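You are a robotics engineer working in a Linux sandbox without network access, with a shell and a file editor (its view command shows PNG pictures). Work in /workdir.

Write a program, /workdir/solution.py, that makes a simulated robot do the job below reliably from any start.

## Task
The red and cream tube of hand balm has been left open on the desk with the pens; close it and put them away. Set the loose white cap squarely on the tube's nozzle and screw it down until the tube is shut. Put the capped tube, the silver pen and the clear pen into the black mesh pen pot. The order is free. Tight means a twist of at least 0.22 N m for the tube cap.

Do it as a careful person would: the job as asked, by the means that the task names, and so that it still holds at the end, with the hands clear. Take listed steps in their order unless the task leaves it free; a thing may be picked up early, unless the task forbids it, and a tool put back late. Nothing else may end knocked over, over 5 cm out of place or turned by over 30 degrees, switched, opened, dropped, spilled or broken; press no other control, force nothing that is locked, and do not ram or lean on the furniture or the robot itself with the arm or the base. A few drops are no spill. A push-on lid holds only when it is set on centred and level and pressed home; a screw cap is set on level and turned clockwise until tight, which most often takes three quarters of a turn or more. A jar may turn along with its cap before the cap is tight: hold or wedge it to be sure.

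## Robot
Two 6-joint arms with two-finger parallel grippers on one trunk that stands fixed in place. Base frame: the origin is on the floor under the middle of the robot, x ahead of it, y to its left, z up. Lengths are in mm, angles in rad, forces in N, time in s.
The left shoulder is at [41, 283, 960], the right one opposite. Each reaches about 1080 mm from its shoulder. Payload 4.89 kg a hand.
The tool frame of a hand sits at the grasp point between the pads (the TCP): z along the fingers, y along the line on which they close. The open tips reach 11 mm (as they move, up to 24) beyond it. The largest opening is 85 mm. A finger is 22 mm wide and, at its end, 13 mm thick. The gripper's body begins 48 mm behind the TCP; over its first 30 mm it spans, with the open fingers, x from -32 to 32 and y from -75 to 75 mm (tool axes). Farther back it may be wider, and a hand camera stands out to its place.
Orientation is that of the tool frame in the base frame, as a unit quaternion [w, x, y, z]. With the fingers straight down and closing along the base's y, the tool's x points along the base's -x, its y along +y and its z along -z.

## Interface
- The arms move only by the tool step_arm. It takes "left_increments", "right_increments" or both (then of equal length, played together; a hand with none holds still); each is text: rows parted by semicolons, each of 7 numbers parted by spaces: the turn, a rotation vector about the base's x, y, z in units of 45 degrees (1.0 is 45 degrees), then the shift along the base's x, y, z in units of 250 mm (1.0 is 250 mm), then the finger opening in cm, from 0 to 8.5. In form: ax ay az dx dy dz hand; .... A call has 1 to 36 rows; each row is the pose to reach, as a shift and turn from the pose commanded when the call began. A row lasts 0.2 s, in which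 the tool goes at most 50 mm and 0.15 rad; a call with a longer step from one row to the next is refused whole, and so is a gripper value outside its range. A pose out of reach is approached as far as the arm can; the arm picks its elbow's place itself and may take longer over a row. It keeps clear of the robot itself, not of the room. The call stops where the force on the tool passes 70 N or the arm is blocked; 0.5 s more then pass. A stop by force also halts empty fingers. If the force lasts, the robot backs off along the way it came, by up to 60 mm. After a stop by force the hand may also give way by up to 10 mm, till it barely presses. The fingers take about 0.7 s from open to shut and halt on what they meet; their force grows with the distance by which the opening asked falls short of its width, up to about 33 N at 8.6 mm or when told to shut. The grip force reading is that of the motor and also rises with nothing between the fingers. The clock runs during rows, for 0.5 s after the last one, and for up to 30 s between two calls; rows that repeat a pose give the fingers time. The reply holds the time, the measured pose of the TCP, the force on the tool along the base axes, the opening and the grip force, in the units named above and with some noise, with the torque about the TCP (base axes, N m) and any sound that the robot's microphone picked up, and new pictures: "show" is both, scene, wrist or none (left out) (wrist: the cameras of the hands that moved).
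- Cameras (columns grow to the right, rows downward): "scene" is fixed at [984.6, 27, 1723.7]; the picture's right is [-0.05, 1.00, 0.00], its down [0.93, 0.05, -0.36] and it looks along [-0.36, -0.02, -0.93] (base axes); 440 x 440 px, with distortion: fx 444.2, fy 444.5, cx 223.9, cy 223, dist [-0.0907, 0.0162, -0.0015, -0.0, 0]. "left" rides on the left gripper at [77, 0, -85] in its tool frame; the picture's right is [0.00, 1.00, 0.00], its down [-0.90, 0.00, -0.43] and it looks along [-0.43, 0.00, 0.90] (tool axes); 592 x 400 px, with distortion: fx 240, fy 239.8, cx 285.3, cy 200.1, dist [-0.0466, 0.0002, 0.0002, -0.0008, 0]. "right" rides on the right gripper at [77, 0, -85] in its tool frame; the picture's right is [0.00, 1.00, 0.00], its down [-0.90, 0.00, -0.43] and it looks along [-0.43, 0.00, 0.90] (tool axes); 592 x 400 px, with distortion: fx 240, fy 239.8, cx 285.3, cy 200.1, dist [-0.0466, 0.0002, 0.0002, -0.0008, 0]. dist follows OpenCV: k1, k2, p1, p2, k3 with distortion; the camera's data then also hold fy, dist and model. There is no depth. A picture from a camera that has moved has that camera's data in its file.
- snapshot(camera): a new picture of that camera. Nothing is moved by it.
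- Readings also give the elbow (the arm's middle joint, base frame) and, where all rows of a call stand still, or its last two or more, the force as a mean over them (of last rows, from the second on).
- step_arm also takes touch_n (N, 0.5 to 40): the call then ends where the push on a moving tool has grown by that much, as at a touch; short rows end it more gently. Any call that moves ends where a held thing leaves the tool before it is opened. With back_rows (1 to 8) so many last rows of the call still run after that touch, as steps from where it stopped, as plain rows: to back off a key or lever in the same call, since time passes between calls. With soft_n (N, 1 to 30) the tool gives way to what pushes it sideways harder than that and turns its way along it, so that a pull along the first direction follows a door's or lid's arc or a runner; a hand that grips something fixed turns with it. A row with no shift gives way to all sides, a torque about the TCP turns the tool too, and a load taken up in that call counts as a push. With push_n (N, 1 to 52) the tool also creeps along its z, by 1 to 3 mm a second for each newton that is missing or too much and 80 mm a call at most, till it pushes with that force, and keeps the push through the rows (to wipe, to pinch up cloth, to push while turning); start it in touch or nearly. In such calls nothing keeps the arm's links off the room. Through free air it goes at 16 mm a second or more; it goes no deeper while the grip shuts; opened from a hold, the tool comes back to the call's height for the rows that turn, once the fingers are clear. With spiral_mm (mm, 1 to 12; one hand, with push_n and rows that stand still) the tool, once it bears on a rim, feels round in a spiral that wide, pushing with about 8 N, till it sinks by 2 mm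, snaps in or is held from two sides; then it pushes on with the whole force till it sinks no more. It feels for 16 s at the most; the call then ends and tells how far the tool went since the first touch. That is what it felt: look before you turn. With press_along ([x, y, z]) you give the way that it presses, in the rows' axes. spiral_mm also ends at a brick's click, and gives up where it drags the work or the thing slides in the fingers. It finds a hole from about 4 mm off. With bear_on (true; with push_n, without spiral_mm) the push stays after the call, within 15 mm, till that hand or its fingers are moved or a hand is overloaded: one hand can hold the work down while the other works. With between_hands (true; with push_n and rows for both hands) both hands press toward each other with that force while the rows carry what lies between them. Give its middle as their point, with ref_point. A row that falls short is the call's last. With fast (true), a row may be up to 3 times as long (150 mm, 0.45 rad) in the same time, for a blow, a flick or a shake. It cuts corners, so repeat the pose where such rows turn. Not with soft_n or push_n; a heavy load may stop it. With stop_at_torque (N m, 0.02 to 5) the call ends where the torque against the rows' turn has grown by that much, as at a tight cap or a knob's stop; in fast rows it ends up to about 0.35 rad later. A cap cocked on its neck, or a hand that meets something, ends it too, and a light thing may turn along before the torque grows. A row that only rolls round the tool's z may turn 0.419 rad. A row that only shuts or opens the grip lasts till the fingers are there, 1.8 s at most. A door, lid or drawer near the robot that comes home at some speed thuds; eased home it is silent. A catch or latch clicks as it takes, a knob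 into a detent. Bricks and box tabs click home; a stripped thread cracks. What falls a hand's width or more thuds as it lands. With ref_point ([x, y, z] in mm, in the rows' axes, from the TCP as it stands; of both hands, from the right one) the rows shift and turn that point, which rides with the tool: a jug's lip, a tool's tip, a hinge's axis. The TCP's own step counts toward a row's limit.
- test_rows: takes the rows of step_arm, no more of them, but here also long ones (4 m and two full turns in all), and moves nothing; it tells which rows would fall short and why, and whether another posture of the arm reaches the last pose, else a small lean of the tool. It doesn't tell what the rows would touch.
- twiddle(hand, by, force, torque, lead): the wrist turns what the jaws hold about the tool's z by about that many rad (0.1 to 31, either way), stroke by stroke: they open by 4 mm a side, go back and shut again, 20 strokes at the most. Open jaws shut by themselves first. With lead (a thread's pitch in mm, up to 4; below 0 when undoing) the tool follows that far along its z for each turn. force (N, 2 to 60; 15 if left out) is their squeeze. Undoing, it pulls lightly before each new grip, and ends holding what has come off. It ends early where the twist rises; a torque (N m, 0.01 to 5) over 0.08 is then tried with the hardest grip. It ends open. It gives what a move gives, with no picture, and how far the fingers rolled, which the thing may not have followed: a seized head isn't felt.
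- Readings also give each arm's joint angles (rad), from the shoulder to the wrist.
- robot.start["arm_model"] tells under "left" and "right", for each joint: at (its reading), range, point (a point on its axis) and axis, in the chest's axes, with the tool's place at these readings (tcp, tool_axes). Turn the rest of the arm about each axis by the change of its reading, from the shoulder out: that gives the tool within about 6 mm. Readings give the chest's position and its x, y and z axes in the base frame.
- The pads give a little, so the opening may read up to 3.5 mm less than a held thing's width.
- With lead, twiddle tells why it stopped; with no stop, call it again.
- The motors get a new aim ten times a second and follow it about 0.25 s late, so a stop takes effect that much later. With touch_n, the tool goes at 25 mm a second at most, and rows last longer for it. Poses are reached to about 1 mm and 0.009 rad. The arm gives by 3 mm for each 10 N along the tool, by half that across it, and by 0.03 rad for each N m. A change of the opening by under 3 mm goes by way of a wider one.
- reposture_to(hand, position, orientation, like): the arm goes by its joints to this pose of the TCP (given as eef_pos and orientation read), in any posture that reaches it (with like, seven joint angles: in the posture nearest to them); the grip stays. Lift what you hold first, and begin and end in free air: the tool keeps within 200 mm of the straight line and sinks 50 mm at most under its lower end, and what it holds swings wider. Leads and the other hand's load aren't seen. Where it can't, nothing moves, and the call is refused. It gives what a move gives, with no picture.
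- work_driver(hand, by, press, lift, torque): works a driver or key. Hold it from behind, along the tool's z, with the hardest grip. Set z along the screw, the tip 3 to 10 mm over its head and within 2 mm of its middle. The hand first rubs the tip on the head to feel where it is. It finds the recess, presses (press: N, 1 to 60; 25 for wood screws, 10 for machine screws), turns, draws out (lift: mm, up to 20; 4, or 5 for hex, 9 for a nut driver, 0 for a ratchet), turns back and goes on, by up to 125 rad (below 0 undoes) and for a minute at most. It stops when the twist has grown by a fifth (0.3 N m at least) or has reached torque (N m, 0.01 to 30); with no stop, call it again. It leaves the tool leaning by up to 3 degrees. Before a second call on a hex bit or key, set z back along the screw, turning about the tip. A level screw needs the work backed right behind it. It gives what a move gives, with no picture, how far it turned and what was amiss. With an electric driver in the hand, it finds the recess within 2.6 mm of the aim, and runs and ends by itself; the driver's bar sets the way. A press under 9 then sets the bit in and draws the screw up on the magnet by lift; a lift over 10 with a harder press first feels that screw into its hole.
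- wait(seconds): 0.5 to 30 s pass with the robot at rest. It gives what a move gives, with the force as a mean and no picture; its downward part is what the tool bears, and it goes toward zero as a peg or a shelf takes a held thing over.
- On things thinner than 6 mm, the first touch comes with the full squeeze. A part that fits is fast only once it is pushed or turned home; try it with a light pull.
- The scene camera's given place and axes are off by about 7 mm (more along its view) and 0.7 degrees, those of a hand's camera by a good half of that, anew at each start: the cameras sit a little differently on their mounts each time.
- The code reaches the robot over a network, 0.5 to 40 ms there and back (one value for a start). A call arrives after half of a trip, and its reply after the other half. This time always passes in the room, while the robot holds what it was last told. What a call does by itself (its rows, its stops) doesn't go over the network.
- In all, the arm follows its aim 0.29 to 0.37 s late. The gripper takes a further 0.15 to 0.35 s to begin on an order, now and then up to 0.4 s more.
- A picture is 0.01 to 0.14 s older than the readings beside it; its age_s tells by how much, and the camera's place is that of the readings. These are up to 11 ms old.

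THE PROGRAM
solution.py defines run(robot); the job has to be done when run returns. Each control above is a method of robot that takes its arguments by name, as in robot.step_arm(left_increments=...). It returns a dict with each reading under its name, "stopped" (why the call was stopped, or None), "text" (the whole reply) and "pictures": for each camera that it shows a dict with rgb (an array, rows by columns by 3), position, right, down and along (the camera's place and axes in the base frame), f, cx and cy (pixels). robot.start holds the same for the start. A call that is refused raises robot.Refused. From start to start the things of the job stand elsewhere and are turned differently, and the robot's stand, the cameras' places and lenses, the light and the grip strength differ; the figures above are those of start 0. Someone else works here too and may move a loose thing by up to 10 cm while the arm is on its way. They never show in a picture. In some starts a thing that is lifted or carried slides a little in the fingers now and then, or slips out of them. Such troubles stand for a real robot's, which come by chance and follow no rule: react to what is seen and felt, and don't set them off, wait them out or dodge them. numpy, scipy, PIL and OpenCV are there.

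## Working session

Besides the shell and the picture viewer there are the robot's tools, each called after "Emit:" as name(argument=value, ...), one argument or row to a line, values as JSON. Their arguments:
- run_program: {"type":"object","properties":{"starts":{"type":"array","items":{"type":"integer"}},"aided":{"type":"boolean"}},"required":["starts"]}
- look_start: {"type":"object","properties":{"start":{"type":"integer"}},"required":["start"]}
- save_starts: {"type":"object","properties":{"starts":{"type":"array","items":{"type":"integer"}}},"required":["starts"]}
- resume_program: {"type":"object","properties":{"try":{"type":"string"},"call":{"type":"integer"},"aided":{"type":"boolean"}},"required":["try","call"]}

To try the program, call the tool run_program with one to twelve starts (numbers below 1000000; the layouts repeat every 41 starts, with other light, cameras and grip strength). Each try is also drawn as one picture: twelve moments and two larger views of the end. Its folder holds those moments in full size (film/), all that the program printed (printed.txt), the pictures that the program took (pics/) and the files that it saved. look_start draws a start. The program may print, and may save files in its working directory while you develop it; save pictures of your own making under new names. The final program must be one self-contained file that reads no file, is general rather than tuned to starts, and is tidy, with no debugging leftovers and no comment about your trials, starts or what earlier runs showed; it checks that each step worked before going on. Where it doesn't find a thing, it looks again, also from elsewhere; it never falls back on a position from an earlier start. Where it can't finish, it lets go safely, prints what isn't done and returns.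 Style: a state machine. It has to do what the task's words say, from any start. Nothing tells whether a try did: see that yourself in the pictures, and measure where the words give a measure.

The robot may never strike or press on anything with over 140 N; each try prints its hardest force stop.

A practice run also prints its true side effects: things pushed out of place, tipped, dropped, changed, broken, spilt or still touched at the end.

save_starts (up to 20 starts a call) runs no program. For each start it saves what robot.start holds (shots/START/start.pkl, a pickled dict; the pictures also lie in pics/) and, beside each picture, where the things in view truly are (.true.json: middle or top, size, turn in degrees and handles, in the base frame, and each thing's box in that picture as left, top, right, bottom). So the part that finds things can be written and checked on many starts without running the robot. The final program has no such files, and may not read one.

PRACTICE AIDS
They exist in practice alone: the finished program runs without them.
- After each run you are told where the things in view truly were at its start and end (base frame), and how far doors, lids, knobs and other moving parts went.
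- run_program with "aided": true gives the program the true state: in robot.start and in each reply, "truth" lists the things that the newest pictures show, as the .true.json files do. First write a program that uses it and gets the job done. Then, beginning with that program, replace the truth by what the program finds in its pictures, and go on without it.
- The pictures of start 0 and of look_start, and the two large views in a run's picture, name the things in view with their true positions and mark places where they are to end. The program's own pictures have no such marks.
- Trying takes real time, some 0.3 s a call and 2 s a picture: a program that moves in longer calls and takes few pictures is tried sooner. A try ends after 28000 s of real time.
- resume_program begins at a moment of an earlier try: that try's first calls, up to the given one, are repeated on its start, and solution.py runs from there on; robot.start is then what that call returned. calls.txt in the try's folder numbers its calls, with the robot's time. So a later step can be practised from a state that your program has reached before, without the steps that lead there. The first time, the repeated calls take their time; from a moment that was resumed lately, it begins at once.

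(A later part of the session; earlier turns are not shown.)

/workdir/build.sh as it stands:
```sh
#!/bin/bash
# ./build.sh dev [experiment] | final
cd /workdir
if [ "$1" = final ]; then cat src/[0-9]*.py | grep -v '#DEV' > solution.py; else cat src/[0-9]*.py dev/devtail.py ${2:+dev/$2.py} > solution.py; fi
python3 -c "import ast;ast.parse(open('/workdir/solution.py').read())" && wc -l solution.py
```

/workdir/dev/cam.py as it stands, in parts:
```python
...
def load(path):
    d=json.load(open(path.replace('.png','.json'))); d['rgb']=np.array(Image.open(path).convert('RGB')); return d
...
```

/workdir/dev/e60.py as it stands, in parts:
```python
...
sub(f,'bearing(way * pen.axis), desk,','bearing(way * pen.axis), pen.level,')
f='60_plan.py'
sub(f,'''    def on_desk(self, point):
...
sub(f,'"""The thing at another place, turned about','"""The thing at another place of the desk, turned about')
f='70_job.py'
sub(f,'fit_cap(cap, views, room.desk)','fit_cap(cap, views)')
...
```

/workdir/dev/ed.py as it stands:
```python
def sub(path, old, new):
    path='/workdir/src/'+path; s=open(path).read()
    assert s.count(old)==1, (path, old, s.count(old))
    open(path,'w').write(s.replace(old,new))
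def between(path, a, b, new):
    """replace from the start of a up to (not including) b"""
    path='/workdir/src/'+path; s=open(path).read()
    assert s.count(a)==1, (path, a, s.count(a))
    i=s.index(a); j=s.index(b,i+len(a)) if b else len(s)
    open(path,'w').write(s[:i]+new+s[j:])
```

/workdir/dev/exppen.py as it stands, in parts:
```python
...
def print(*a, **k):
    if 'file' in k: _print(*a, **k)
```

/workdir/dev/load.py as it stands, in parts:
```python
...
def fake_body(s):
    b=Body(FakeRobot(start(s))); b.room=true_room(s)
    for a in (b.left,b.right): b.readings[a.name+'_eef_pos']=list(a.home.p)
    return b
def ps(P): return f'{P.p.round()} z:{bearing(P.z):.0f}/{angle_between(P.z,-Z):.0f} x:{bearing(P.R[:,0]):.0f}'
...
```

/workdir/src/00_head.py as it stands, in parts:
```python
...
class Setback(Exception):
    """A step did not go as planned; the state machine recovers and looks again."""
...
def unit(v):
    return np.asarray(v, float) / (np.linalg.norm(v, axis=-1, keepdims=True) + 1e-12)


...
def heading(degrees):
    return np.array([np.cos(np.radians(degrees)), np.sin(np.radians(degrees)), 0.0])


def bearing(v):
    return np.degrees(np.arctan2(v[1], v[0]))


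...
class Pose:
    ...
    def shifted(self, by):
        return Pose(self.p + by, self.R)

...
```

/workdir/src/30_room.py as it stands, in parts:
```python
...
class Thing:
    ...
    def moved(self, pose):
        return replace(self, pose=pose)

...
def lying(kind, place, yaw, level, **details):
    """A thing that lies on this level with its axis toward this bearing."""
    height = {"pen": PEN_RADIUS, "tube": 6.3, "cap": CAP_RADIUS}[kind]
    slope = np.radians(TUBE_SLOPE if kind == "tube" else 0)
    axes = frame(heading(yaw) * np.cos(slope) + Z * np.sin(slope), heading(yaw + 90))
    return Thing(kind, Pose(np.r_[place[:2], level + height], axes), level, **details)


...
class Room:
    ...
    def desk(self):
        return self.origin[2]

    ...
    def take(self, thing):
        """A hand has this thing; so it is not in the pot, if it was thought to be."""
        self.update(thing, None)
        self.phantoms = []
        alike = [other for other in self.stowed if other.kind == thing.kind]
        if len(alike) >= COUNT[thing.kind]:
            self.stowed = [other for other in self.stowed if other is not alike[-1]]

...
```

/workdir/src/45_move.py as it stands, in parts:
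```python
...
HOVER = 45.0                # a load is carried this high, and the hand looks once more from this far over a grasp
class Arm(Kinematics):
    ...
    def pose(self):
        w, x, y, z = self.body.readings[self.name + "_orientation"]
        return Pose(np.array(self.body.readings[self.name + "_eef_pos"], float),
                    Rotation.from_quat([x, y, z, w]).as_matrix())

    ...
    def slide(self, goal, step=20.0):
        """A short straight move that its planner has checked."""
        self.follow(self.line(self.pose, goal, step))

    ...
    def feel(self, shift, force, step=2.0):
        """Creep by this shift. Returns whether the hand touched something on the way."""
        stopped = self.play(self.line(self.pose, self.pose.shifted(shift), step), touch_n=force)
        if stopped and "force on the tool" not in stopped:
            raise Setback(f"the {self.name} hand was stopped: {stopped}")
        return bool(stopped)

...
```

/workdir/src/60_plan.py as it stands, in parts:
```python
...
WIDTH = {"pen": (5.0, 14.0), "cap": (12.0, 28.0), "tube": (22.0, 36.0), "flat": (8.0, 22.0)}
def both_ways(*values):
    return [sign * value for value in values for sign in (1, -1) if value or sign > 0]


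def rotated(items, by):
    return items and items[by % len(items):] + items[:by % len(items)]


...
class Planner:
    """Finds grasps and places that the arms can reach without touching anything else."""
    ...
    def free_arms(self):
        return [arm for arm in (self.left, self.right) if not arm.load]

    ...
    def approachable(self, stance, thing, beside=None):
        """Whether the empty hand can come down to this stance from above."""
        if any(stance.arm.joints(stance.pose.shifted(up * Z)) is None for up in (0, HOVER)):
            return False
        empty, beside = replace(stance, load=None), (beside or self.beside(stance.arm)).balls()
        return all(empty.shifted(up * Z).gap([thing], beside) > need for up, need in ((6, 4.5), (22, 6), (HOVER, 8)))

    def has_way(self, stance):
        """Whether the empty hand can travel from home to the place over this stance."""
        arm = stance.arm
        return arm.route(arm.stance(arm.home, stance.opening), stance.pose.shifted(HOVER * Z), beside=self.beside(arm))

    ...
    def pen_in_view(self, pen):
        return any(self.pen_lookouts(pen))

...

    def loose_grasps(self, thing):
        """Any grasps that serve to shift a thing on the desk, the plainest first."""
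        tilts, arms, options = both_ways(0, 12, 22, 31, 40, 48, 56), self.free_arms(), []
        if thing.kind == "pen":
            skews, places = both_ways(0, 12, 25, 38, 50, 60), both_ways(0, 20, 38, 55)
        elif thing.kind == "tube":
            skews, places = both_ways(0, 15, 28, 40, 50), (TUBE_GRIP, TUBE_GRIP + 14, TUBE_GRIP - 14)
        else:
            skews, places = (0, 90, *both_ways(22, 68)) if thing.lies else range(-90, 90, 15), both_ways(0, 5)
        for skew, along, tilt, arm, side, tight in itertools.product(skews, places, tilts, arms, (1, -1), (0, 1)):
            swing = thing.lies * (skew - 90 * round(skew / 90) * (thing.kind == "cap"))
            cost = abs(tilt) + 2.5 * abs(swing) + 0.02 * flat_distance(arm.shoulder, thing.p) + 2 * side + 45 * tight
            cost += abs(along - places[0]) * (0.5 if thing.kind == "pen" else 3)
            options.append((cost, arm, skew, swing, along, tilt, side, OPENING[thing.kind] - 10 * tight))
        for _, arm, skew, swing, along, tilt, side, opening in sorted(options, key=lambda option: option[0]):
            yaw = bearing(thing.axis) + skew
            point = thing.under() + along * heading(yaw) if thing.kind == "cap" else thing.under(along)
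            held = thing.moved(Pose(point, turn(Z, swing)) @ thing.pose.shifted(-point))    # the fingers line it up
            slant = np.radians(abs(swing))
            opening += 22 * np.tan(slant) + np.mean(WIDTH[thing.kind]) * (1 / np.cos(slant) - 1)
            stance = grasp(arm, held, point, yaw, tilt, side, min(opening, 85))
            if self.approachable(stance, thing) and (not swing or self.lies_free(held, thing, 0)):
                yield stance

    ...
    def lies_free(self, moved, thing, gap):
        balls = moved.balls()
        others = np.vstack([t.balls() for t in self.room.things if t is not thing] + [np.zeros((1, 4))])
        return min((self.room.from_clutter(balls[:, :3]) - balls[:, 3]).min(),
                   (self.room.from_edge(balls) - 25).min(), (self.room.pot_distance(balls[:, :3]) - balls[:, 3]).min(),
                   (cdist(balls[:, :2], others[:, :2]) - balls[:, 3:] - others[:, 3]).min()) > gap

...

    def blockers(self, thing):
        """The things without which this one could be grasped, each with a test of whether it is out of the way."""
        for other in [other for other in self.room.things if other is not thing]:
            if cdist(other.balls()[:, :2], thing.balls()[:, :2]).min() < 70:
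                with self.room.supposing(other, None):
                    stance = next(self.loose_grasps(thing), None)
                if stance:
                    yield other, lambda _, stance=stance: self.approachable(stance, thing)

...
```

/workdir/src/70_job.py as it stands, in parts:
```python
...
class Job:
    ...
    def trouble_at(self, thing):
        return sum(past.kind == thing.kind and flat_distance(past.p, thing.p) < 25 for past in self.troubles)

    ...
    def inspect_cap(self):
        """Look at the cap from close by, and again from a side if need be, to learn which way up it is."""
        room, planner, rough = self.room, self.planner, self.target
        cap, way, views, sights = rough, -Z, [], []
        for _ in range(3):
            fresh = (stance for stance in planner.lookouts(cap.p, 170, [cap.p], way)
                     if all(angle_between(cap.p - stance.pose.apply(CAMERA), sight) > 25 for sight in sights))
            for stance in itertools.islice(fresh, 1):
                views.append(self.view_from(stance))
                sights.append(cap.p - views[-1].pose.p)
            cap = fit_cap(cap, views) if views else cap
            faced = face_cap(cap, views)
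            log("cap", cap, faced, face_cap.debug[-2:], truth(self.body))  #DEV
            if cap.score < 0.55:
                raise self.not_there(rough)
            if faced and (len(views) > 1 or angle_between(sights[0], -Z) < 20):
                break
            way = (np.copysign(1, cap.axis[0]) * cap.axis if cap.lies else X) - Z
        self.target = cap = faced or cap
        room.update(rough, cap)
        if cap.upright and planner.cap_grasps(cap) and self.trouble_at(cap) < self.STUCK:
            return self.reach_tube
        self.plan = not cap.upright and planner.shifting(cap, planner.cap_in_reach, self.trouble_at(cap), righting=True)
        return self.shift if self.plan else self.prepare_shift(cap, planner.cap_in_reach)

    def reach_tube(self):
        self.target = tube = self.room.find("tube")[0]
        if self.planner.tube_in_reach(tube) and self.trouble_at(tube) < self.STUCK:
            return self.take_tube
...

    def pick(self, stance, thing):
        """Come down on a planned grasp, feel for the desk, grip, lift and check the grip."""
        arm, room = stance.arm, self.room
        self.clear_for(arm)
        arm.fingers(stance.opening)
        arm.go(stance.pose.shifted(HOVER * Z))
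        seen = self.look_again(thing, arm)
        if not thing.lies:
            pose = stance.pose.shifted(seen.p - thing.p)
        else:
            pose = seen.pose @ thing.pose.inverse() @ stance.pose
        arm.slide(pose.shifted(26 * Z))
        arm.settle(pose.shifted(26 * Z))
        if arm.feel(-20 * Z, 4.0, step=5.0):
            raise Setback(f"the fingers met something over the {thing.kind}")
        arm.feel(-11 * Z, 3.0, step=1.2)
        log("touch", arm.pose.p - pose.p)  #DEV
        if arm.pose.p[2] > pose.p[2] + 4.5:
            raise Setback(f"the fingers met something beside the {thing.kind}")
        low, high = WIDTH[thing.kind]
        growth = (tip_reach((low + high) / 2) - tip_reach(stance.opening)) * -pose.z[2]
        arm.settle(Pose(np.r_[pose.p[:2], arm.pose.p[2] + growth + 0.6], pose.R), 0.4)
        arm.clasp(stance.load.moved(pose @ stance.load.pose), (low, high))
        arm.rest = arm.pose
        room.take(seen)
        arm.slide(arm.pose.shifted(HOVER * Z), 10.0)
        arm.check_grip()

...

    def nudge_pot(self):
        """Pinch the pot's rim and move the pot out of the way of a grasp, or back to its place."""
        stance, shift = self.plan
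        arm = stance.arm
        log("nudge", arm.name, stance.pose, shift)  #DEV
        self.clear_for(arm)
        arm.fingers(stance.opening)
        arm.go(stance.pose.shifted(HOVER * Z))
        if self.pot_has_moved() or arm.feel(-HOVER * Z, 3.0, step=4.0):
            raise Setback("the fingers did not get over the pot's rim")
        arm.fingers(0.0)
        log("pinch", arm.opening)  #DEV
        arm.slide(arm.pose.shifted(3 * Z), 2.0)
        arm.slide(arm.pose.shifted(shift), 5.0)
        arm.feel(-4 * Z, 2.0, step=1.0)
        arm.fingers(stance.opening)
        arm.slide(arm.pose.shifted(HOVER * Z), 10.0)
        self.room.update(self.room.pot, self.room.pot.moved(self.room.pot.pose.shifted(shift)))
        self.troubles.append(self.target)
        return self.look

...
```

```bash
cd /workdir; cp -r src src_bak_0130; cd dev; python3 - <<'E'
from ed import *
sub('60_plan.py','''    def loose_grasps(self, thing):
        """Any grasps that serve to shift a thing on the desk, the plainest first."""
        tilts, arms, options = both_ways(0, 12, 22, 31, 40, 48, 56), self.free_arms(), []
        if thing.kind == "pen":
            skews, places = both_ways(0, 12, 25, 38, 50, 60), both_ways(0, 20, 38, 55)
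''','''    def loose_grasps(self, thing, raking=False):
        """Any grasps that serve to shift a thing on the desk, or else only to rake it, the plainest first."""
        tilts, arms, options = both_ways(0, 12, 22, 31, 40, 47, 52, 57), self.free_arms(), []
        if thing.kind == "pen":
            skews, places = both_ways(0, 12, 25, 38, 50, 60), both_ways(0, 20, 38, 55, *[64] * raking)
''')
sub('60_plan.py','''and (not swing or self.lies_free(held, thing, 0)):''','''and (raking or not swing or self.lies_free(held, thing, 0)):''')
sub('60_plan.py','''    def blockers(self, thing):''','''    def raking(self, thing, attempt=0):
        """Open fingers astride a lying thing that can't be lifted, and a pull that draws it nearer; or None."""
        pulls = [length * heading(bearing(thing.axis) + side) for length in (60, 35) for side in (90, -90)]
        pulls = [pull for pull in pulls if pull[0] < -10 and thing.lies]
        for pull in filter(lambda pull: self.lies_free(thing.moved(thing.pose.shifted(pull)), thing, -8), pulls):
            fit = (stance for stance in self.loose_grasps(thing, raking=True)
                   if all(self.approachable(stance.shifted(part * pull), thing) for part in (0.5, 1)))
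            for stance in filter(self.has_way, rotated(list(itertools.islice(fit, 16)), 3 * attempt)):
                return stance, pull
        return None

    def blockers(self, thing):''')
sub('70_job.py','''    def pick(self, stance, thing):
        """Come down on a planned grasp, feel for the desk, grip, lift and check the grip."""
        arm, room = stance.arm, self.room
''','''    def straddle(self, stance, thing):
        """Come down on a planned grasp until the fingertips feel the desk. Returns the thing and the grasp as seen."""
        arm = stance.arm
''')
sub('70_job.py','''            raise Setback(f"the fingers met something beside the {thing.kind}")
        low, high = WIDTH[thing.kind]
''','''            raise Setback(f"the fingers met something beside the {thing.kind}")
        return seen, pose

    def pick(self, stance, thing):
        """Grip a thing on the desk, lift it and check the grip."""
        arm, (low, high), (seen, pose) = stance.arm, WIDTH[thing.kind], self.straddle(stance, thing)
''')
sub('70_job.py','''        room.take(seen)
''','''        self.room.take(seen)
''')
sub('70_job.py','''                return self.shift
        if flat_distance''','''                return self.shift
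        self.plan = planner.raking(thing, self.trouble_at(thing))
        if self.plan:
            return self.rake
        if flat_distance''')
sub('70_job.py','''    def nudge_pot(self):''','''    def rake(self):
        """Draw a thing along the desk with open fingers, to where it can be gripped."""
        stance, pull = self.plan
        arm = stance.arm
        log("rake", arm.name, stance.pose, stance.opening, pull)  #DEV
        self.straddle(stance, self.target)
        arm.slide(arm.pose.shifted(1.5 * Z))
        stopped = arm.feel(pull, 8.0, step=4.0)
        log("raked", stopped, arm.pose.p - stance.pose.p)  #DEV
        arm.slide(arm.pose.shifted(-3 * unit(pull)))
        arm.slide(arm.pose.shifted(HOVER * Z), 10.0)
        self.troubles.append(self.target)
        return self.look

    def nudge_pot(self):''')
E
cat > t102.py <<'E'
from load import *
log=lambda *a:None
bad=pickle.load(open('/tmp/bad0.pkl','rb'))+pickle.load(open('/tmp/bad1.pkl','rb'))+[(22,'pen',np.array([1059,-38,757.]),77,147)]
for s,kind,p,yaw,L in bad[int(sys.argv[1])::2]:
    b=fake_body(s); r=b.room; P=Planner(b); pen=lying('pen',p,yaw,r.desk,length=L); r.things=[pen]; t=time.time()
    g=any(P.has_way(g) for g in itertools.islice(P.loose_grasps(pen),8)); R=P.raking(pen)
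    print(s,p[:2].round(),(p-r.origin)[:2].round(),round(yaw%180),'view',P.pen_in_view(pen),'grasp',g,R and (R[0].arm.name,ps(R[0].pose),round(R[0].opening),R[1].round()),round(time.time()-t,1))
E
(OMP_NUM_THREADS=1 python3 t102.py 0 > /tmp/a0 2>&1 & OMP_NUM_THREADS=1 python3 t102.py 1 > /tmp/a1 2>&1; wait); cat /tmp/a0 /tmp/a1
```

```text
8 [1082.  -60.] [332. -10.] 87 view True grasp False ('right', '[1067.  -90.  774.] z:37/52 x:37', 47, array([-60.,   3.,   0.])) 3.0
27 [1075.  -47.] [325.   3.] 92 view True grasp False None 4.6
27 [1081.  -34.] [331.  16.] 110 view True grasp False ('left', '[1046.   39.  775.] z:-45/52 x:-45', 37, array([-56., -21.,   0.])) 3.0
14 [1043. -112.] [343. -62.] 61 view True grasp False ('right', '[1043. -106.  778.] z:49/40 x:-131', 31, array([-52.,  29.,   0.])) 4.1
16 [956. -86.] [206.  14.] 127 view True grasp False None 3.1
9 [ 935. -200.] [ 285. -150.] 72 view True grasp False ('right', '[ 907. -263.  778.] z:47/40 x:47', 27, array([-57.,  19.,   0.])) 8.2
27 [1072.   21.] [322.  71.] 77 view True grasp False None 4.7
17 [1054. -134.] [304. -84.] 74 view True grasp False None 5.9
22 [1059.  -38.] [359.  12.] 77 view True grasp False ('right', '[1043.  -72.  775.] z:52/52 x:52', 37, array([-58.,  13.,   0.])) 2.6
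24 [1076.  -11.] [326.  39.] 75 view True grasp False ('right', '[1051.  -76.  776.] z:50/47 x:50', 37, array([-58.,  16.,   0.])) 3.4
24 [1095.  -13.] [345.  37.] 102 view True grasp False ('left', '[1066.   58.  773.] z:-28/57 x:-28', 47, array([-59., -13.,   0.])) 2.8
25 [1070.  -10.] [320.  40.] 30 view True grasp False None 5.6
25 [1043. -103.] [293. -53.] 178 view True grasp False None 2.0
14 [1060.   28.] [360.  78.] 64 view True grasp False ('right', '[1024.  -41.  778.] z:52/40 x:52', 31, array([-54.,  26.,   0.])) 3.2
24 [1097.   13.] [347.  63.] 74 view True grasp False ('right', '[1064.  -56.  774.] z:24/52 x:24', 47, array([-34.,   9.,   0.])) 4.4
13 [1056.  -86.] [356. -36.] 87 view True grasp False ('right', '[1047.  -97.  777.] z:49/40 x:49', 36, array([-60.,   3.,   0.])) 3.6
17 [1068. -120.] [318. -70.] 69 view True grasp False None 5.9
```

```bash
cd /workdir; ./build.sh dev; wc -l solution.py; ls; ls dev | tail -30
```

```text
2324 solution.py
2324 solution.py
build.sh
dev
pics
runs
shots
solution.py
src
src_bak_0130
src_bak_1507
src_bak_1745
src_bak_2230
start0
summ.py
t54.py
t55.py
t56.py
t57.py
t58.py
t59.py
t6.py
t60.py
t61.py
t62.py
t63.py
t64.py
t65.py
t66.py
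t67.py
t68.py
t7.py
t8.py
t9.py
t90.py
t91.py
t92.py
t93.py
t94.py
t95.py
t96.py
t97.py
t98.py
t99.py
tw_head.py
```

```bash
cd /workdir; cat src/70_job.py | sed -n 1,420p
```

```text
# ---------------------------------------------------------------------------------------------------- the job

class Job:
    """The state machine. Each state is a method that does one step, checks it and returns the next state."""
    PATIENCE = 45               # so many setbacks are made good before the job is given up
    STUCK, HOPELESS = 3, 8      # after so much trouble at one place a thing is moved elsewhere, or left for later

    def __init__(self, robot):
        self.body = Body(robot)
        self.left, self.right = self.body.left, self.body.right
        self.room = self.planner = None
        self.surveyed = self.searched = False
        self.setbacks = self.searches = 0
        self.pot_place = None       # where the pot stood before the robot moved it
        self.pot_map = None         # how the scene camera last showed it
        self.fallen = None          # a pen or the shut tube that has just slipped out
        self.target = None          # the thing that is being worked on, as it lay on the desk
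        self.plan = None            # what one state has planned for the next
        self.troubles = []          # the targets of past setbacks and shifts

    def run(self):
        state = self.survey
        while state:
            log("STATE", state.__name__)  #DEV
            try:
                state = state()
            except (Setback, ValueError, cv2.error) as setback:     # the last two come of a useless picture
                print(f"Setback: {setback}.")
                self.setbacks += 1
                self.troubles += [self.target] if self.target else []
                self.target = None
                state = self.recover if self.setbacks <= self.PATIENCE else self.give_up

    def trouble_at(self, thing):
        return sum(past.kind == thing.kind and flat_distance(past.p, thing.p) < 25 for past in self.troubles)

    # ------------------------------------------------------------------------------------------ looking

    def survey(self):
        """Place the furniture, and calibrate all three cameras on the desk's grain."""
        body = self.body
        self.room = body.room = Room(find_desk([body.view("scene")], DESK_HEIGHT))
        self.planner = Planner(body)
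        self.send_home()
        views, middle = [], self.room.origin * [1, 0, 1] + 150 * X
        slants = (15, 0, 0, 0), (25, 0, 70, 0), (25, 0, -70, 0), (35, 20, 0, 0), (5, -10, 20, 110)
        for arm, side in ((self.left, 1), (self.right, -1)):
            for tilt, lean, roll, back in slants:
                axes = turn(X, -lean * side) @ turn(Y, -tilt) @ DOWN @ turn(Z, roll * side)
                eye = middle + [-back, 60 * side, 0] - 320 * axes @ unit([-0.16, 0, 1])
                arm.go(Pose(eye - axes @ CAMERA, axes))
                views.append(body.view(arm.name))
            arm.go(arm.home)
        hands = [0] * len(slants) + [1] * len(slants)
        body.mounts["left"], body.mounts["right"], height, misfit = calibrate(views, hands, middle, DESK_HEIGHT)
        if misfit > 0.6:
            raise Setback("the hand cameras don't agree on the desk")
        scene = body.view("scene")
        body.mounts["scene"] = align_scene(scene, views[::2], np.r_[middle[:2], height])
        self.room.origin = find_desk([scene] + views[::len(slants)], height)
        self.surveyed = True
        log("calibrated", body.mounts, self.room.origin, misfit)  #DEV
        return self.look

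    def send_home(self):
        for arm in sorted((self.left, self.right), key=lambda arm: -arm.pose.p[2]):
            if not arm.load:
                arm.go(arm.home)

    def view_from(self, stance):
        self.clear_for(stance.arm)
        stance.arm.go(stance.pose)
        return self.body.view(stance.arm.name)

    def overviews(self, scene):
        """Pictures of the desk, each with the square it covers: the scene camera's, then the hands' from all over."""
        room = self.room
        yield scene, room.origin + [200, 40, 0], 480
        for x, y in ((120, -280), (290, -100), (120, 0), (290, 120), (120, 210), (170, 380)):
            place = room.origin + [x, y, 0]
            for stance in itertools.islice(self.planner.lookouts(place, 340), 1):
                yield self.view_from(stance), place, 220

    def look(self, everywhere=False):
        """Find the pot and what is still on the desk."""
        room, pot = self.room, None
        self.send_home()
        self.target, room.things, room.wary, scene = None, [], True, self.body.view("scene")
        for view, centre, half in self.overviews(scene):
            pot = pot or self.note_pot(spot_pot(view, room, centre, half))
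            if pot:
                self.check_catch(scene)
                view.hide([room.pot_hull()])
                room.things += spot_things(view, room, centre, half)
                if not room.missing() and not everywhere:
                    break
        log("seen", room.pot, *room.things, room.missing())  #DEV
        if not pot:
            raise Setback("the pot is not to be seen")
        return self.choose

    def note_pot(self, pot):
        if pot:
            known = self.room.pot
            if not known or flat_distance(pot.p, known.p) > 20 and self.astray(pot):    # someone else has moved it
                self.pot_place = pot.p
            self.room.update(known, pot)
        return pot

    def check_catch(self, scene):
        """Count a thing that has slipped out as put away if it is seen to have fallen into the pot."""
        before, self.pot_map = self.pot_map, Map(scene, self.room.pot.at(70.0), 56, 2.0)
        if self.fallen and shows_more(before, self.pot_map):
            log("caught", self.fallen)  #DEV
            self.room.stowed.append(self.planner.in_pot(self.fallen, bearing(self.fallen.axis), 15, 0))
        self.fallen = None

    def astray(self, pot):
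        return flat_distance(pot.p, self.pot_place) > POT_PLAY + 6

    def search(self):
        """Go over the whole desk before the end. If something isn't done, give it a fresh start."""
        self.searches += 1
        if self.undone() and self.searches < 3:
            self.troubles, self.room.phantoms = [], []
        state = self.look(everywhere=True)
        self.searched = True
        return state

    def choose(self):
        """Decide on the next step from what is on the desk: the tube, then the pens, but what gives trouble last."""
        room, steps = self.room, []
        for tube in room.find("tube"):
            if self.trouble_at(tube) < self.HOPELESS:
                steps += [(tube, self.reach_tube)] if tube.capped else [(c, self.inspect_cap) for c in room.find("cap")]
        pens = sorted(room.find("pen"), key=lambda pen: pen.p[0] - 400 * min(pen.score, 0.3))
        steps += [(pen, self.inspect_pen) for pen in pens]
        steps = [step for step in steps if self.trouble_at(step[0]) < self.HOPELESS]
        things, attempt = [thing for thing, _ in steps], self.trouble_at(room.pot)
        if self.astray(room.pot) and attempt < self.HOPELESS and not any(map(self.trouble_at, things)):
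            self.plan = self.planner.nudging(self.pot_place, (10, 30), things, attempt)
            if self.plan:
                self.target = room.pot
                return self.nudge_pot
        if steps:
            self.target, state = min(steps, key=lambda step: self.trouble_at(step[0]) // self.STUCK)
            self.searched = False
            return state
        return self.finish if self.searched and (self.searches > 2 or not self.undone()) else self.search

    def not_there(self, rough):
        self.room.phantoms.append(rough)
        return Setback(f"a close look shows no {rough.kind} where one seemed to be")

    def inspect_cap(self):
        """Look at the cap from close by, and again from a side if need be, to learn which way up it is."""
        room, planner, rough = self.room, self.planner, self.target
        cap, way, views, sights = rough, -Z, [], []
        for _ in range(3):
            fresh = (stance for stance in planner.lookouts(cap.p, 170, [cap.p], way)
                     if all(angle_between(cap.p - stance.pose.apply(CAMERA), sight) > 25 for sight in sights))
            for stance in itertools.islice(fresh, 1):
                views.append(self.view_from(stance))
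                sights.append(cap.p - views[-1].pose.p)
            cap = fit_cap(cap, views) if views else cap
            faced = face_cap(cap, views)
            log("cap", cap, faced, face_cap.debug[-2:], truth(self.body))  #DEV
            if cap.score < 0.55:
                raise self.not_there(rough)
            if faced and (len(views) > 1 or angle_between(sights[0], -Z) < 20):
                break
            way = (np.copysign(1, cap.axis[0]) * cap.axis if cap.lies else X) - Z
        self.target = cap = faced or cap
        room.update(rough, cap)
        if cap.upright and planner.cap_grasps(cap) and self.trouble_at(cap) < self.STUCK:
            return self.reach_tube
        self.plan = not cap.upright and planner.shifting(cap, planner.cap_in_reach, self.trouble_at(cap), righting=True)
        return self.shift if self.plan else self.prepare_shift(cap, planner.cap_in_reach)

    def reach_tube(self):
        self.target = tube = self.room.find("tube")[0]
        if self.planner.tube_in_reach(tube) and self.trouble_at(tube) < self.STUCK:
            return self.take_tube
        return self.prepare_shift(tube, self.planner.tube_in_reach)

    def inspect_pen(self):
        """Look at the pen from close by, to learn where its ends are and which of them is the tip."""
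        room, planner, rough = self.room, self.planner, self.target
        if not planner.pen_in_view(rough):
            return self.prepare_shift(rough, planner.pen_in_view)
        for stance in itertools.islice(planner.pen_lookouts(rough), 0, 9, 4):
            pen = measure_pen(rough, self.view_from(stance))
            log("pen", pen, measure_pen.debug[1] if pen else None)  #DEV
            if pen:
                room.update(rough, pen)
                self.target, self.plan = pen, self.trouble_at(pen) < self.STUCK and planner.pen_grasp(pen)
                return self.take_pen if self.plan else self.prepare_shift(pen, planner.pen_in_reach)
        raise self.not_there(rough)

    def look_again(self, thing, arm):
        """The thing as the hand's camera shows it from over the grasp. Neither it nor the pot may have been moved."""
        room, view = self.room, self.body.view(arm.name)
        pot = spot_pot(self.body.view("scene"), room, room.pot.p, 180)
        if pot and flat_distance(pot.p, room.pot.p) > 12:
            self.note_pot(pot)
            raise Setback("the pot has been moved")
        seen = fit_pen_line(thing, view, 5.0) if thing.kind == "pen" else fit_on_desk(thing, [view])
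        log("again", thing, seen)  #DEV
        if seen.score < (0.4 if thing.kind == "cap" else 0.6):      # the hand's shadow can hide half of the cap
            raise Setback(f"the {thing.kind} is no longer where it was")
        room.update(thing, seen)
        return seen

    # ------------------------------------------------------------------------------------------ handling

    def clear_for(self, arm):
        if not arm.other.load:
            arm.other.go(arm.other.home)

    def straddle(self, stance, thing):
        """Come down on a planned grasp until the fingertips feel the desk. Returns the thing and the grasp as seen."""
        arm = stance.arm
        self.clear_for(arm)
        arm.fingers(stance.opening)
        arm.go(stance.pose.shifted(HOVER * Z))
        seen = self.look_again(thing, arm)
        if not thing.lies:
            pose = stance.pose.shifted(seen.p - thing.p)
        else:
            pose = seen.pose @ thing.pose.inverse() @ stance.pose
        arm.slide(pose.shifted(26 * Z))
        arm.settle(pose.shifted(26 * Z))
        if arm.feel(-20 * Z, 4.0, step=5.0):
            raise Setback(f"the fingers met something over the {thing.kind}")
        arm.feel(-11 * Z, 3.0, step=1.2)
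        log("touch", arm.pose.p - pose.p)  #DEV
        if arm.pose.p[2] > pose.p[2] + 4.5:
            raise Setback(f"the fingers met something beside the {thing.kind}")
        return seen, pose

    def pick(self, stance, thing):
        """Grip a thing on the desk, lift it and check the grip."""
        arm, (low, high), (seen, pose) = stance.arm, WIDTH[thing.kind], self.straddle(stance, thing)
        growth = (tip_reach((low + high) / 2) - tip_reach(stance.opening)) * -pose.z[2]
        arm.settle(Pose(np.r_[pose.p[:2], arm.pose.p[2] + growth + 0.6], pose.R), 0.4)
        arm.clasp(stance.load.moved(pose @ stance.load.pose), (low, high))
        arm.rest = arm.pose
        self.room.take(seen)
        arm.slide(arm.pose.shifted(HOVER * Z), 10.0)
        arm.check_grip()

    def set_down(self, stance):
        """Lower the load onto the desk until it touches, let it go and lift the hand off."""
        arm = stance.arm
        arm.go(stance.pose.shifted(HOVER * Z))
        arm.check_grip()
        arm.slide(stance.pose.shifted(14 * Z), 10.0)
        arm.feel(-20 * Z, 3.0, step=1.5)
        arm.slide(arm.pose.shifted(0.8 * Z))
        thing = arm.held
        arm.release(stance.opening)
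        arm.slide(arm.pose.shifted(HOVER * Z), 12.0)
        self.room.update(None, thing)

    def prepare_shift(self, thing, wanted):
        """Plan to move the thing until it is as wanted or at least nearer, or else what keeps the hands from it."""
        planner = self.planner

        def better(moved):
            return self.trouble_at(moved) < 2 and wanted(moved)

        def nearer(moved):
            return moved.p[0] < thing.p[0] - 30 and any(planner.loose_grasps(moved))

        for target, test in itertools.chain([(thing, better), (thing, nearer)], planner.blockers(thing)):
            attempt = self.trouble_at(target)
            self.plan = attempt < self.HOPELESS and planner.shifting(target, test, attempt)
            if self.plan:
                self.target = target
                return self.shift
        self.plan = planner.raking(thing, self.trouble_at(thing))
        if self.plan:
            return self.rake
        if flat_distance(thing.p, self.room.pot.p) < 250:
            self.plan = planner.nudging(self.pot_place, (POT_PLAY, 70, 100), [thing], self.trouble_at(thing), thing)
        if not self.plan:
            self.troubles += [thing] * self.HOPELESS
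            raise Setback(f"the {thing.kind} can't be reached")
        return self.nudge_pot

    def shift(self):
        """Move or turn a thing so that it can be taken in the way that its next step needs."""
        up, down = self.plan
        log("shift", up.arm.name, up.pose, down.pose)  #DEV
        self.pick(up, self.target)
        self.set_down(down)
        self.troubles.append(self.target)
        return self.look

    def rake(self):
        """Draw a thing along the desk with open fingers, to where it can be gripped."""
        stance, pull = self.plan
        arm = stance.arm
        log("rake", arm.name, stance.pose, stance.opening, pull)  #DEV
        self.straddle(stance, self.target)
        arm.slide(arm.pose.shifted(1.5 * Z))
        stopped = arm.feel(pull, 8.0, step=4.0)
        log("raked", stopped, arm.pose.p - stance.pose.p)  #DEV
        arm.slide(arm.pose.shifted(-3 * unit(pull)))
        arm.slide(arm.pose.shifted(HOVER * Z), 10.0)
        self.troubles.append(self.target)
        return self.look

    def nudge_pot(self):
        """Pinch the pot's rim and move the pot out of the way of a grasp, or back to its place."""
        stance, shift = self.plan
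        arm = stance.arm
        log("nudge", arm.name, stance.pose, shift)  #DEV
        self.clear_for(arm)
        arm.fingers(stance.opening)
        arm.go(stance.pose.shifted(HOVER * Z))
        if self.pot_has_moved() or arm.feel(-HOVER * Z, 3.0, step=4.0):
            raise Setback("the fingers did not get over the pot's rim")
        arm.fingers(0.0)
        log("pinch", arm.opening)  #DEV
        arm.slide(arm.pose.shifted(3 * Z), 2.0)
        arm.slide(arm.pose.shifted(shift), 5.0)
        arm.feel(-4 * Z, 2.0, step=1.0)
        arm.fingers(stance.opening)
        arm.slide(arm.pose.shifted(HOVER * Z), 10.0)
        self.room.update(self.room.pot, self.room.pot.moved(self.room.pot.pose.shifted(shift)))
        self.troubles.append(self.target)
        return self.look

    # ------------------------------------------------------------------------------------------ the tube

    def take_tube(self):
        left = self.left
        self.pick(self.planner.tube_grasp(self.target), self.target)
        if not left.load.capped:
            return self.take_cap
        self.plan = next(self.planner.stations(left.load), None)
        if not self.plan:
            raise Setback("there is no room to hold the tube up")
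        left.go(self.plan[0].pose)
        return self.meet

    def take_cap(self):
        self.target = cap = self.room.find("cap")[0]
        plan = self.planner.capping(cap, self.left.load)
        if not plan and self.room.wary:
            self.room.wary = False
            return self.take_cap
        if not plan:
            raise Setback("there is no room to bring the cap and the tube together")
        wait, stance, *self.plan = plan
        log("capping", wait.pose, stance.pose, self.plan[0].pose, self.plan[1])  #DEV
        self.left.go(wait.pose)
        self.pick(stance, cap)
        return self.meet

    def meet(self):
        """Hold the tube up under the right hand, and measure from two sides how it sits in the fingers."""
        left, right, (station, over) = self.left, self.right, self.plan
        right.go(over)
        left.go(station.pose)
        right.slide(self.planner.over_nozzle(left.held, left.pose, SIDE_LOOK, sideways=True))
        side = self.body.view("right")
        side.hide(balls=right.held.balls() if right.load else ())
        self.measure_tube([self.body.view("left"), side])
        return self.set_cap if right.load else self.screw

    def measure_tube(self, views):
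        """Measure how the tube sits in the left fingers. It may have slid down in them."""
        self.left.check_grip()
        held, axes = self.left.held, self.left.pose.R
        fits = [fit_outline(held.moved(held.pose.shifted(-slid * held.axis)), views, axes, [5, 1, 4, 2, 6, 2], True)
                for slid in (0, 6, 12)]
        tube = max(fits, key=lambda fit: fit.score - 0.012 * np.linalg.norm(fit.p - held.p))
        log("tube in hand", self.left.load, self.left.pose.inverse() @ tube.pose, tube.score)  #DEV
        if tube.score < 0.4:
            raise Setback("the tube doesn't sit right in the fingers")
        self.left.hold(tube)

    def cap_over_nozzle(self, height, aside=(0, 0)):
        """The right hand's pose that has the cap square on the tube's axis, with its rim at this place on it."""
        tube, cap = self.left.held, self.right.load
        level = self.planner.over_nozzle(tube, self.left.pose, height) @ cap.pose
        middle = tube.pose.apply([*aside, height + CAP_HEIGHT / 2])
        return Pose(middle, frame(tube.axis, level.R[:, 0])) @ cap.pose.inverse()

    def set_cap(self):
        """Set the cap on the nozzle. It is on when it is felt to rest on the thread, below the nozzle's top."""
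        left, right = self.left, self.right
        right.slide(self.cap_over_nozzle(NOZZLE_TOP + 25))
        right.slide(self.cap_over_nozzle(NOZZLE_TOP + 10), 8.0)
        right.check_grip()
        cap = fit_outline(right.held, [self.body.view("left"), self.body.view("right")], right.pose.R,
                          [4, 0.1, 4, 0.3, 1, 0], aloft=True)
        log("cap in hand", right.load, right.pose.inverse() @ cap.pose, cap.score)  #DEV
        if cap.score < 0.3:
            raise Setback("the cap doesn't sit right in the fingers")
        right.hold(cap)
        for aside in ((0, 0), (0, 2.2), (0, -2.2), (2.2, 0), (-2.2, 0), (0, 4), (0, -4)):
            right.settle(self.cap_over_nozzle(NOZZLE_TOP + 3, aside))
            log("pre", rim_height(right.held, left.held), truth(self.body))  #DEV
            touched = right.feel(-10 * left.held.axis, 3.0, step=0.8)
            log("set", touched, rim_height(right.held, left.held), truth(self.body), self.body.readings["right_wrist_force"])  #DEV
            if touched and rim_height(right.held, left.held) < (NOZZLE_TOP + CAP_SET_ON) / 2 + 0.3:
                return self.screw
            right.slide(right.pose.shifted(9 * left.held.axis))
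            if not touched:
                break
        raise Setback("the cap would not go onto the nozzle")

    def run_down(self):
        """Turn the cap clockwise with light fingers, stroke by stroke, until the twist rises. They end open."""
        self.right.load, self.right.grip = None, AROUND_CAP
        for _ in range(2):
            stopped = self.body.call("twiddle", hand="right", by=7.0, force=15, torque=SNUG, lead=PITCH)["stopped"]
```

Emit:
run_program(
  starts=[227],
  aided=true,
)

```text
start 227: the program ran to its end; ended at 543 s after 260 calls; force stops 0; side effects: none; picture: runs/045_start227/film.png
truly, at the start (base frame, mm): hand balm tube middle [849.0, 93.0, 759.0], turned -1.0 degrees; pen pot middle [770.0, 10.0, 802.0], turned 8.0 degrees; silver pen middle [997.0, -26.0, 758.0], turned -75.0 degrees; clear pen middle [1005.0, 78.0, 758.0], turned 175.0 degrees; laptop alt key middle [795.0, 569.0, 766.0], slid to -0.0 (shut 0.0, open 1.0); laptop sys key middle [779.0, 586.0, 766.0], slid to -0.0 (shut 0.0, open 1.0); laptop space key middle [840.0, 518.0, 766.0], slid to -0.0 (shut 0.0, open 1.0); laptop ctrl key middle [762.0, 605.0, 766.0], slid to -0.0 (shut 0.0, open 1.0); laptop letter c key middle [826.0, 562.0, 766.0], slid to -0.0 (shut 0.0, open 1.0); laptop letter x key middle [814.0, 576.0, 766.0], slid to -0.0 (shut 0.0, open 1.0); laptop letter v key middle [839.0, 548.0, 766.0], slid to -0.0 (shut 0.0, open 1.0); laptop letter z key middle [801.0, 590.0, 766.0], slid to -0.0 (shut 0.0, open 1.0); laptop letter b key middle [851.0, 534.0, 766.0], slid to -0.0 (shut 0.0, open 1.0); black laptop middle [852.0, 515.0, 759.0], turned -48.0 degrees; laptop letter n key middle [864.0, 520.0, 766.0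], slid to -0.0 (shut 0.0, open 1.0); laptop shift key middle [781.0, 613.0, 766.0], slid to -0.0 (shut 0.0, open 1.0)
truly, at the end (base frame, mm): hand balm tube middle [779.0, -9.0, 799.0], turned 22.0 degrees; pen pot middle [772.0, 5.0, 802.0], turned 4.0 degrees; silver pen middle [778.0, 30.0, 825.0], turned 69.0 degrees; clear pen middle [796.0, 3.0, 829.0], turned -16.0 degrees
truly, parts that move: laptop alt key slides from 0 (shut) to 1 (open) mm: -0 at the start, -0 to -0 on the way, -0 at the end; laptop sys key slides from 0 (shut) to 1 (open) mm: -0 at the start, -0 to -0 on the way, -0 at the end; laptop space key slides from 0 (shut) to 1 (open) mm: -0 at the start, -0 to -0 on the way, -0 at the end; laptop ctrl key slides from 0 (shut) to 1 (open) mm: -0 at the start, -0 to -0 on the way, -0 at the end; laptop letter c key slides from 0 (shut) to 1 (open) mm: -0 at the start, -0 to -0 on the way, -0 at the end; laptop letter x key slides from 0 (shut) to 1 (open) mm: -0 at the start, -0 to -0 on the way, -0 at the end; laptop letter v key slides from 0 (shut) to 1 (open) mm: -0 at the start, -0 to -0 on the way, -0 at the end; laptop letter z key slides from 0 (shut) to 1 (open) mm: -0 at the start, -0 to -0 on the way, -0 at the end
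Done: the shut tube and both pens are in the pot.
```

```bash
cd /workdir; cat src/70_job.py | sed -n 420,720p
```

```text
            stopped = self.body.call("twiddle", hand="right", by=7.0, force=15, torque=SNUG, lead=PITCH)["stopped"]
            log("twiddle", stopped, self.body.readings.get("fingers rolled"), self.body.readings.get("strokes"), self.left.opening, truth(self.body))  #DEV
            self.left.check_grip()
            if stopped:
                break

    def around_cap(self, height, sideways=False):
        """Bring the open right fingers down beside the cap, to this far over its rim."""
        self.right.settle(self.planner.over_nozzle(self.left.held, self.left.pose, CAP_SHUT + height, sideways))

    def screw(self):
        """Run the cap down the thread until it is snug, and see that it has gone all the way."""
        left, right = self.left, self.right
        if not right.load:
            right.fingers(40.0)
            self.around_cap(25)
            self.around_cap(3)
        self.body.view("left")  #DEV
        left.load.capped = True
        self.run_down()
        self.around_cap(8)
        views = [self.body.view("left"), self.body.view("right")]
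        self.measure_tube(views)
        rim = measure_rim(left.held, views[:1], aloft=True)
        if not rim:
            raise Setback("the cap is not on the tube")
        return self.regrip if rim < (CAP_SHUT + CAP_SET_ON) / 2 else self.unscrew

    def unscrew(self):
        """Take off a cap that has stuck half way, so that it can be set on anew."""
        left, right = self.left, self.right
        self.around_cap(5)
        self.body.call("twiddle", hand="right", by=-9.0, force=25, lead=-PITCH)
        log("unscrew", self.body.reply["text"][:300], truth(self.body))  #DEV
        if right.opening < 2 * CAP_RADIUS + 3:
            right.grip, left.load.capped = 0.0, False
            middle = right.pose.apply([0, 0, tip_reach(2 * CAP_RADIUS) - 5])
            right.hold(cap_on(left.held).moved(Pose(middle, left.held.pose.R)))
            right.slide(right.pose.shifted(20 * left.held.axis), 5.0)
        raise Setback("the cap has stuck before the tube was shut")

    def take_over(self, sideways=False):
        """The right hand takes the tube by its cap, and the left one opens."""
        left, right = self.left, self.right
        self.around_cap(5, sideways)
        right.clasp(left.held, WIDTH["cap"])
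        right.rest = Pose(right.load.under() + 85 * Z, frame(tilted(0, 50), Z))
        left.release(OPENING["tube"])

    def regrip(self):
        """Give the tube a quarter turn in the left hand: held by its flat sides, it can't turn along with the cap."""
        left, right, tube = self.left, self.right, self.left.held
        self.take_over(sideways=True)
        right.settle(self.planner.over_nozzle(self.planner.flat_gripped(tube, left.pose), left.pose, CAP_SHUT + 5))
        right.check_grip()
        left.clasp(right.held, WIDTH["flat"])
        return self.tighten

    def tighten(self):
        """Turn the cap slowly with the hardest grip until the twist is ample, or is enough when the fingers slip."""
        left, right = self.left, self.right
        self.body.view("left")  #DEV
        right.release(AROUND_CAP)
        for reach in (33, 26, 19, 30, 23, 15):
            self.around_cap(5)
            right.fingers(0.0)
            stroke = [right.pose.nudged([0, 0, 0, 0, 0, angle]) for angle in np.arange(1.5, reach + 1, 1.5)]
            stopped = right.play(stroke, stop_at_torque=TIGHT + 0.06) or ""
            tight = "torque grew" in stopped or self.twist() > TIGHT + 0.012
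            log("stroke", reach, stopped[:70], turned(right.pose.R, stroke[0].R), right.opening, left.opening, tight)  #DEV
            right.fingers(AROUND_CAP)
            left.check_grip()
            if tight:
                return self.pass_tube
        raise Setback("the cap did not get tight")

    def twist(self):
        """The clockwise twist on the cap, as a mean of what both wrists feel at rest."""
        replies = [self.body.call("wait", seconds=0.5) for _ in range(8)]
        torques = [np.subtract(reply["left_ft_torque"], reply["right_ft_torque"]) / 2 for reply in replies]
        log("twist", f"{np.mean(torques, 0) @ self.right.pose.z:.3f}")  #DEV
        return np.mean(torques, 0) @ self.right.pose.z

    def pass_tube(self):
        left = self.left
        self.take_over()
        left.slide(left.pose.shifted(-WITHDRAW * left.pose.z))
        left.go(left.home)
        return self.stow

    # ------------------------------------------------------------------------------------------ the pot

    def take_pen(self):
        log("take", self.plan.arm.name, self.plan.pose)  #DEV
        self.pick(self.plan, self.target)
        return self.stow

    def stow(self):
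        """Lower what the hand holds into the pot and let it go there."""
        room, arm, blocked = self.room, self.left if self.left.load else self.right, []
        for _ in range(4):
            plan = self.planner.stowing(arm, arm.load, blocked)
            if not plan:
                raise Setback("the pot can't be reached")
            stance, entry = plan
            log("stow", arm.name, stance.pose, entry)  #DEV
            over = stance.pose.shifted(entry * Z)
            if arm.load.kind == "tube":
                slanted = self.planner.slanted(over, arm.load)
                if arm.route(arm.stance(), slanted, room.stowed):
                    arm.go(slanted, room.stowed)
            arm.go(over, room.stowed)
            arm.check_grip()
            if self.pot_has_moved():
                continue
            if not arm.feel(-(entry - 15) * Z, 3.0, step=5.0):
                arm.feel(-15 * Z, 3.0, step=1.5)
            log("lowered", arm.pose.p - stance.pose.p)  #DEV
            if arm.pose.p[2] < stance.pose.p[2] + 35:
                room.stowed.append(arm.held)
                arm.release(stance.opening)
                arm.slide(arm.pose.shifted(70 * Z), 12.0)
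                return self.look
            blocked.append(arm.held.axis * [1, 1, 0])
            arm.slide(over)
        raise Setback("something is in the way in the pot")

    def pot_has_moved(self):
        room, views = self.room, [self.body.view(camera) for camera in ("scene", "left", "right")]
        for view, arm in itertools.product(views, (self.left, self.right)):
            view.hide(balls=arm.held.balls() if arm.load else ())
        before, pot = room.pot, fit_on_desk(room.pot, views)
        log("pot", room.pot, pot, [round(fit_on_desk(room.pot, [v]).score, 2) for v in views])  #DEV
        if pot.score < 0.3 or flat_distance(pot.p, before.p) > 4:
            if not any(self.note_pot(spot_pot(view, room, before.p, 180)) for view in views):
                raise Setback("the pot is no longer where it was")
        return flat_distance(room.pot.p, before.p) > 4

    # ------------------------------------------------------------------------------------------ the end

    def recover(self):
        if not self.surveyed:
            return self.survey
        self.empty_hands()
        return self.look

    def empty_hands(self):
        """Back the hands off, put down what they still hold, and send them home."""
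        self.body.call("wait", seconds=1.0)
        for arm in (self.right, self.left):
            if not arm.holds:
                if arm.load and (arm.load.capped or arm.load.kind == "pen"):
                    self.fallen = arm.held
                arm.release(max(arm.grip, min(arm.opening + 14, 85), 24))
            self.back_off(arm)
        for last_resort, arm in itertools.product((False, True), (self.right, self.left)):
            stance = arm.load and self.planner.laying(arm)
            if stance:
                self.set_down(stance)
            elif arm.load and last_resort:
                arm.feel((self.room.desk - arm.pose.p[2]) * Z, 3.0, step=4.0)
                arm.release(OPENING[arm.load.kind])
                self.back_off(arm)
            if not arm.load and (last_resort or arm.route(arm.stance(), arm.home)):
                arm.go(arm.home)

    @staticmethod
    def back_off(arm):
        """Lift a hand off whatever it is at."""
        def gap(stance):
            return min(stance.gap(beside=arm.other.stance().balls()), arm.MARGIN)

        if gap(arm.stance()) < arm.MARGIN:
            best = max((arm.stance().shifted(way) for way in (HOVER * Z, 110 * Z, -HOVER * arm.pose.z)), key=gap)
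            arm.play(arm.line(arm.pose, best.pose, 10.0), touch_n=15)

    def undone(self):
        if not self.surveyed:
            return ["the desk could not be surveyed"]
        room, stowed = self.room, [thing.kind for thing in self.room.stowed]
        faults = {"the tube is not shut": not any(thing.capped for thing in room.things + room.stowed),
                  "the tube is not in the pot": room.find("tube") or "tube" not in stowed,
                  "not both pens are in the pot": room.find("pen") or stowed.count("pen") < 2,
                  "the pot is not back in its place": room.pot and self.astray(room.pot)}
        return [fault for fault, applies in faults.items() if applies]

    def finish(self):
        self.send_home()
        for stance in itertools.islice(self.planner.lookouts(self.room.pot.p + 80 * Z, 220), 0, 1):  #DEV
            stance.arm.go(stance.pose); self.body.view(stance.arm.name); stance.arm.go(stance.arm.home)  #DEV
        self.report()

    def give_up(self):
        """Let go safely, as far as that can be done."""
        for _ in range(3 * self.surveyed):
            with contextlib.suppress(Setback):
                self.empty_hands()
        self.report()

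    def report(self):
        undone = self.undone()
        print(f"Not done: {'; '.join(undone)}." if undone else "Done: the shut tube and both pens are in the pot.")


def run(robot):
    Job(robot).run()
```

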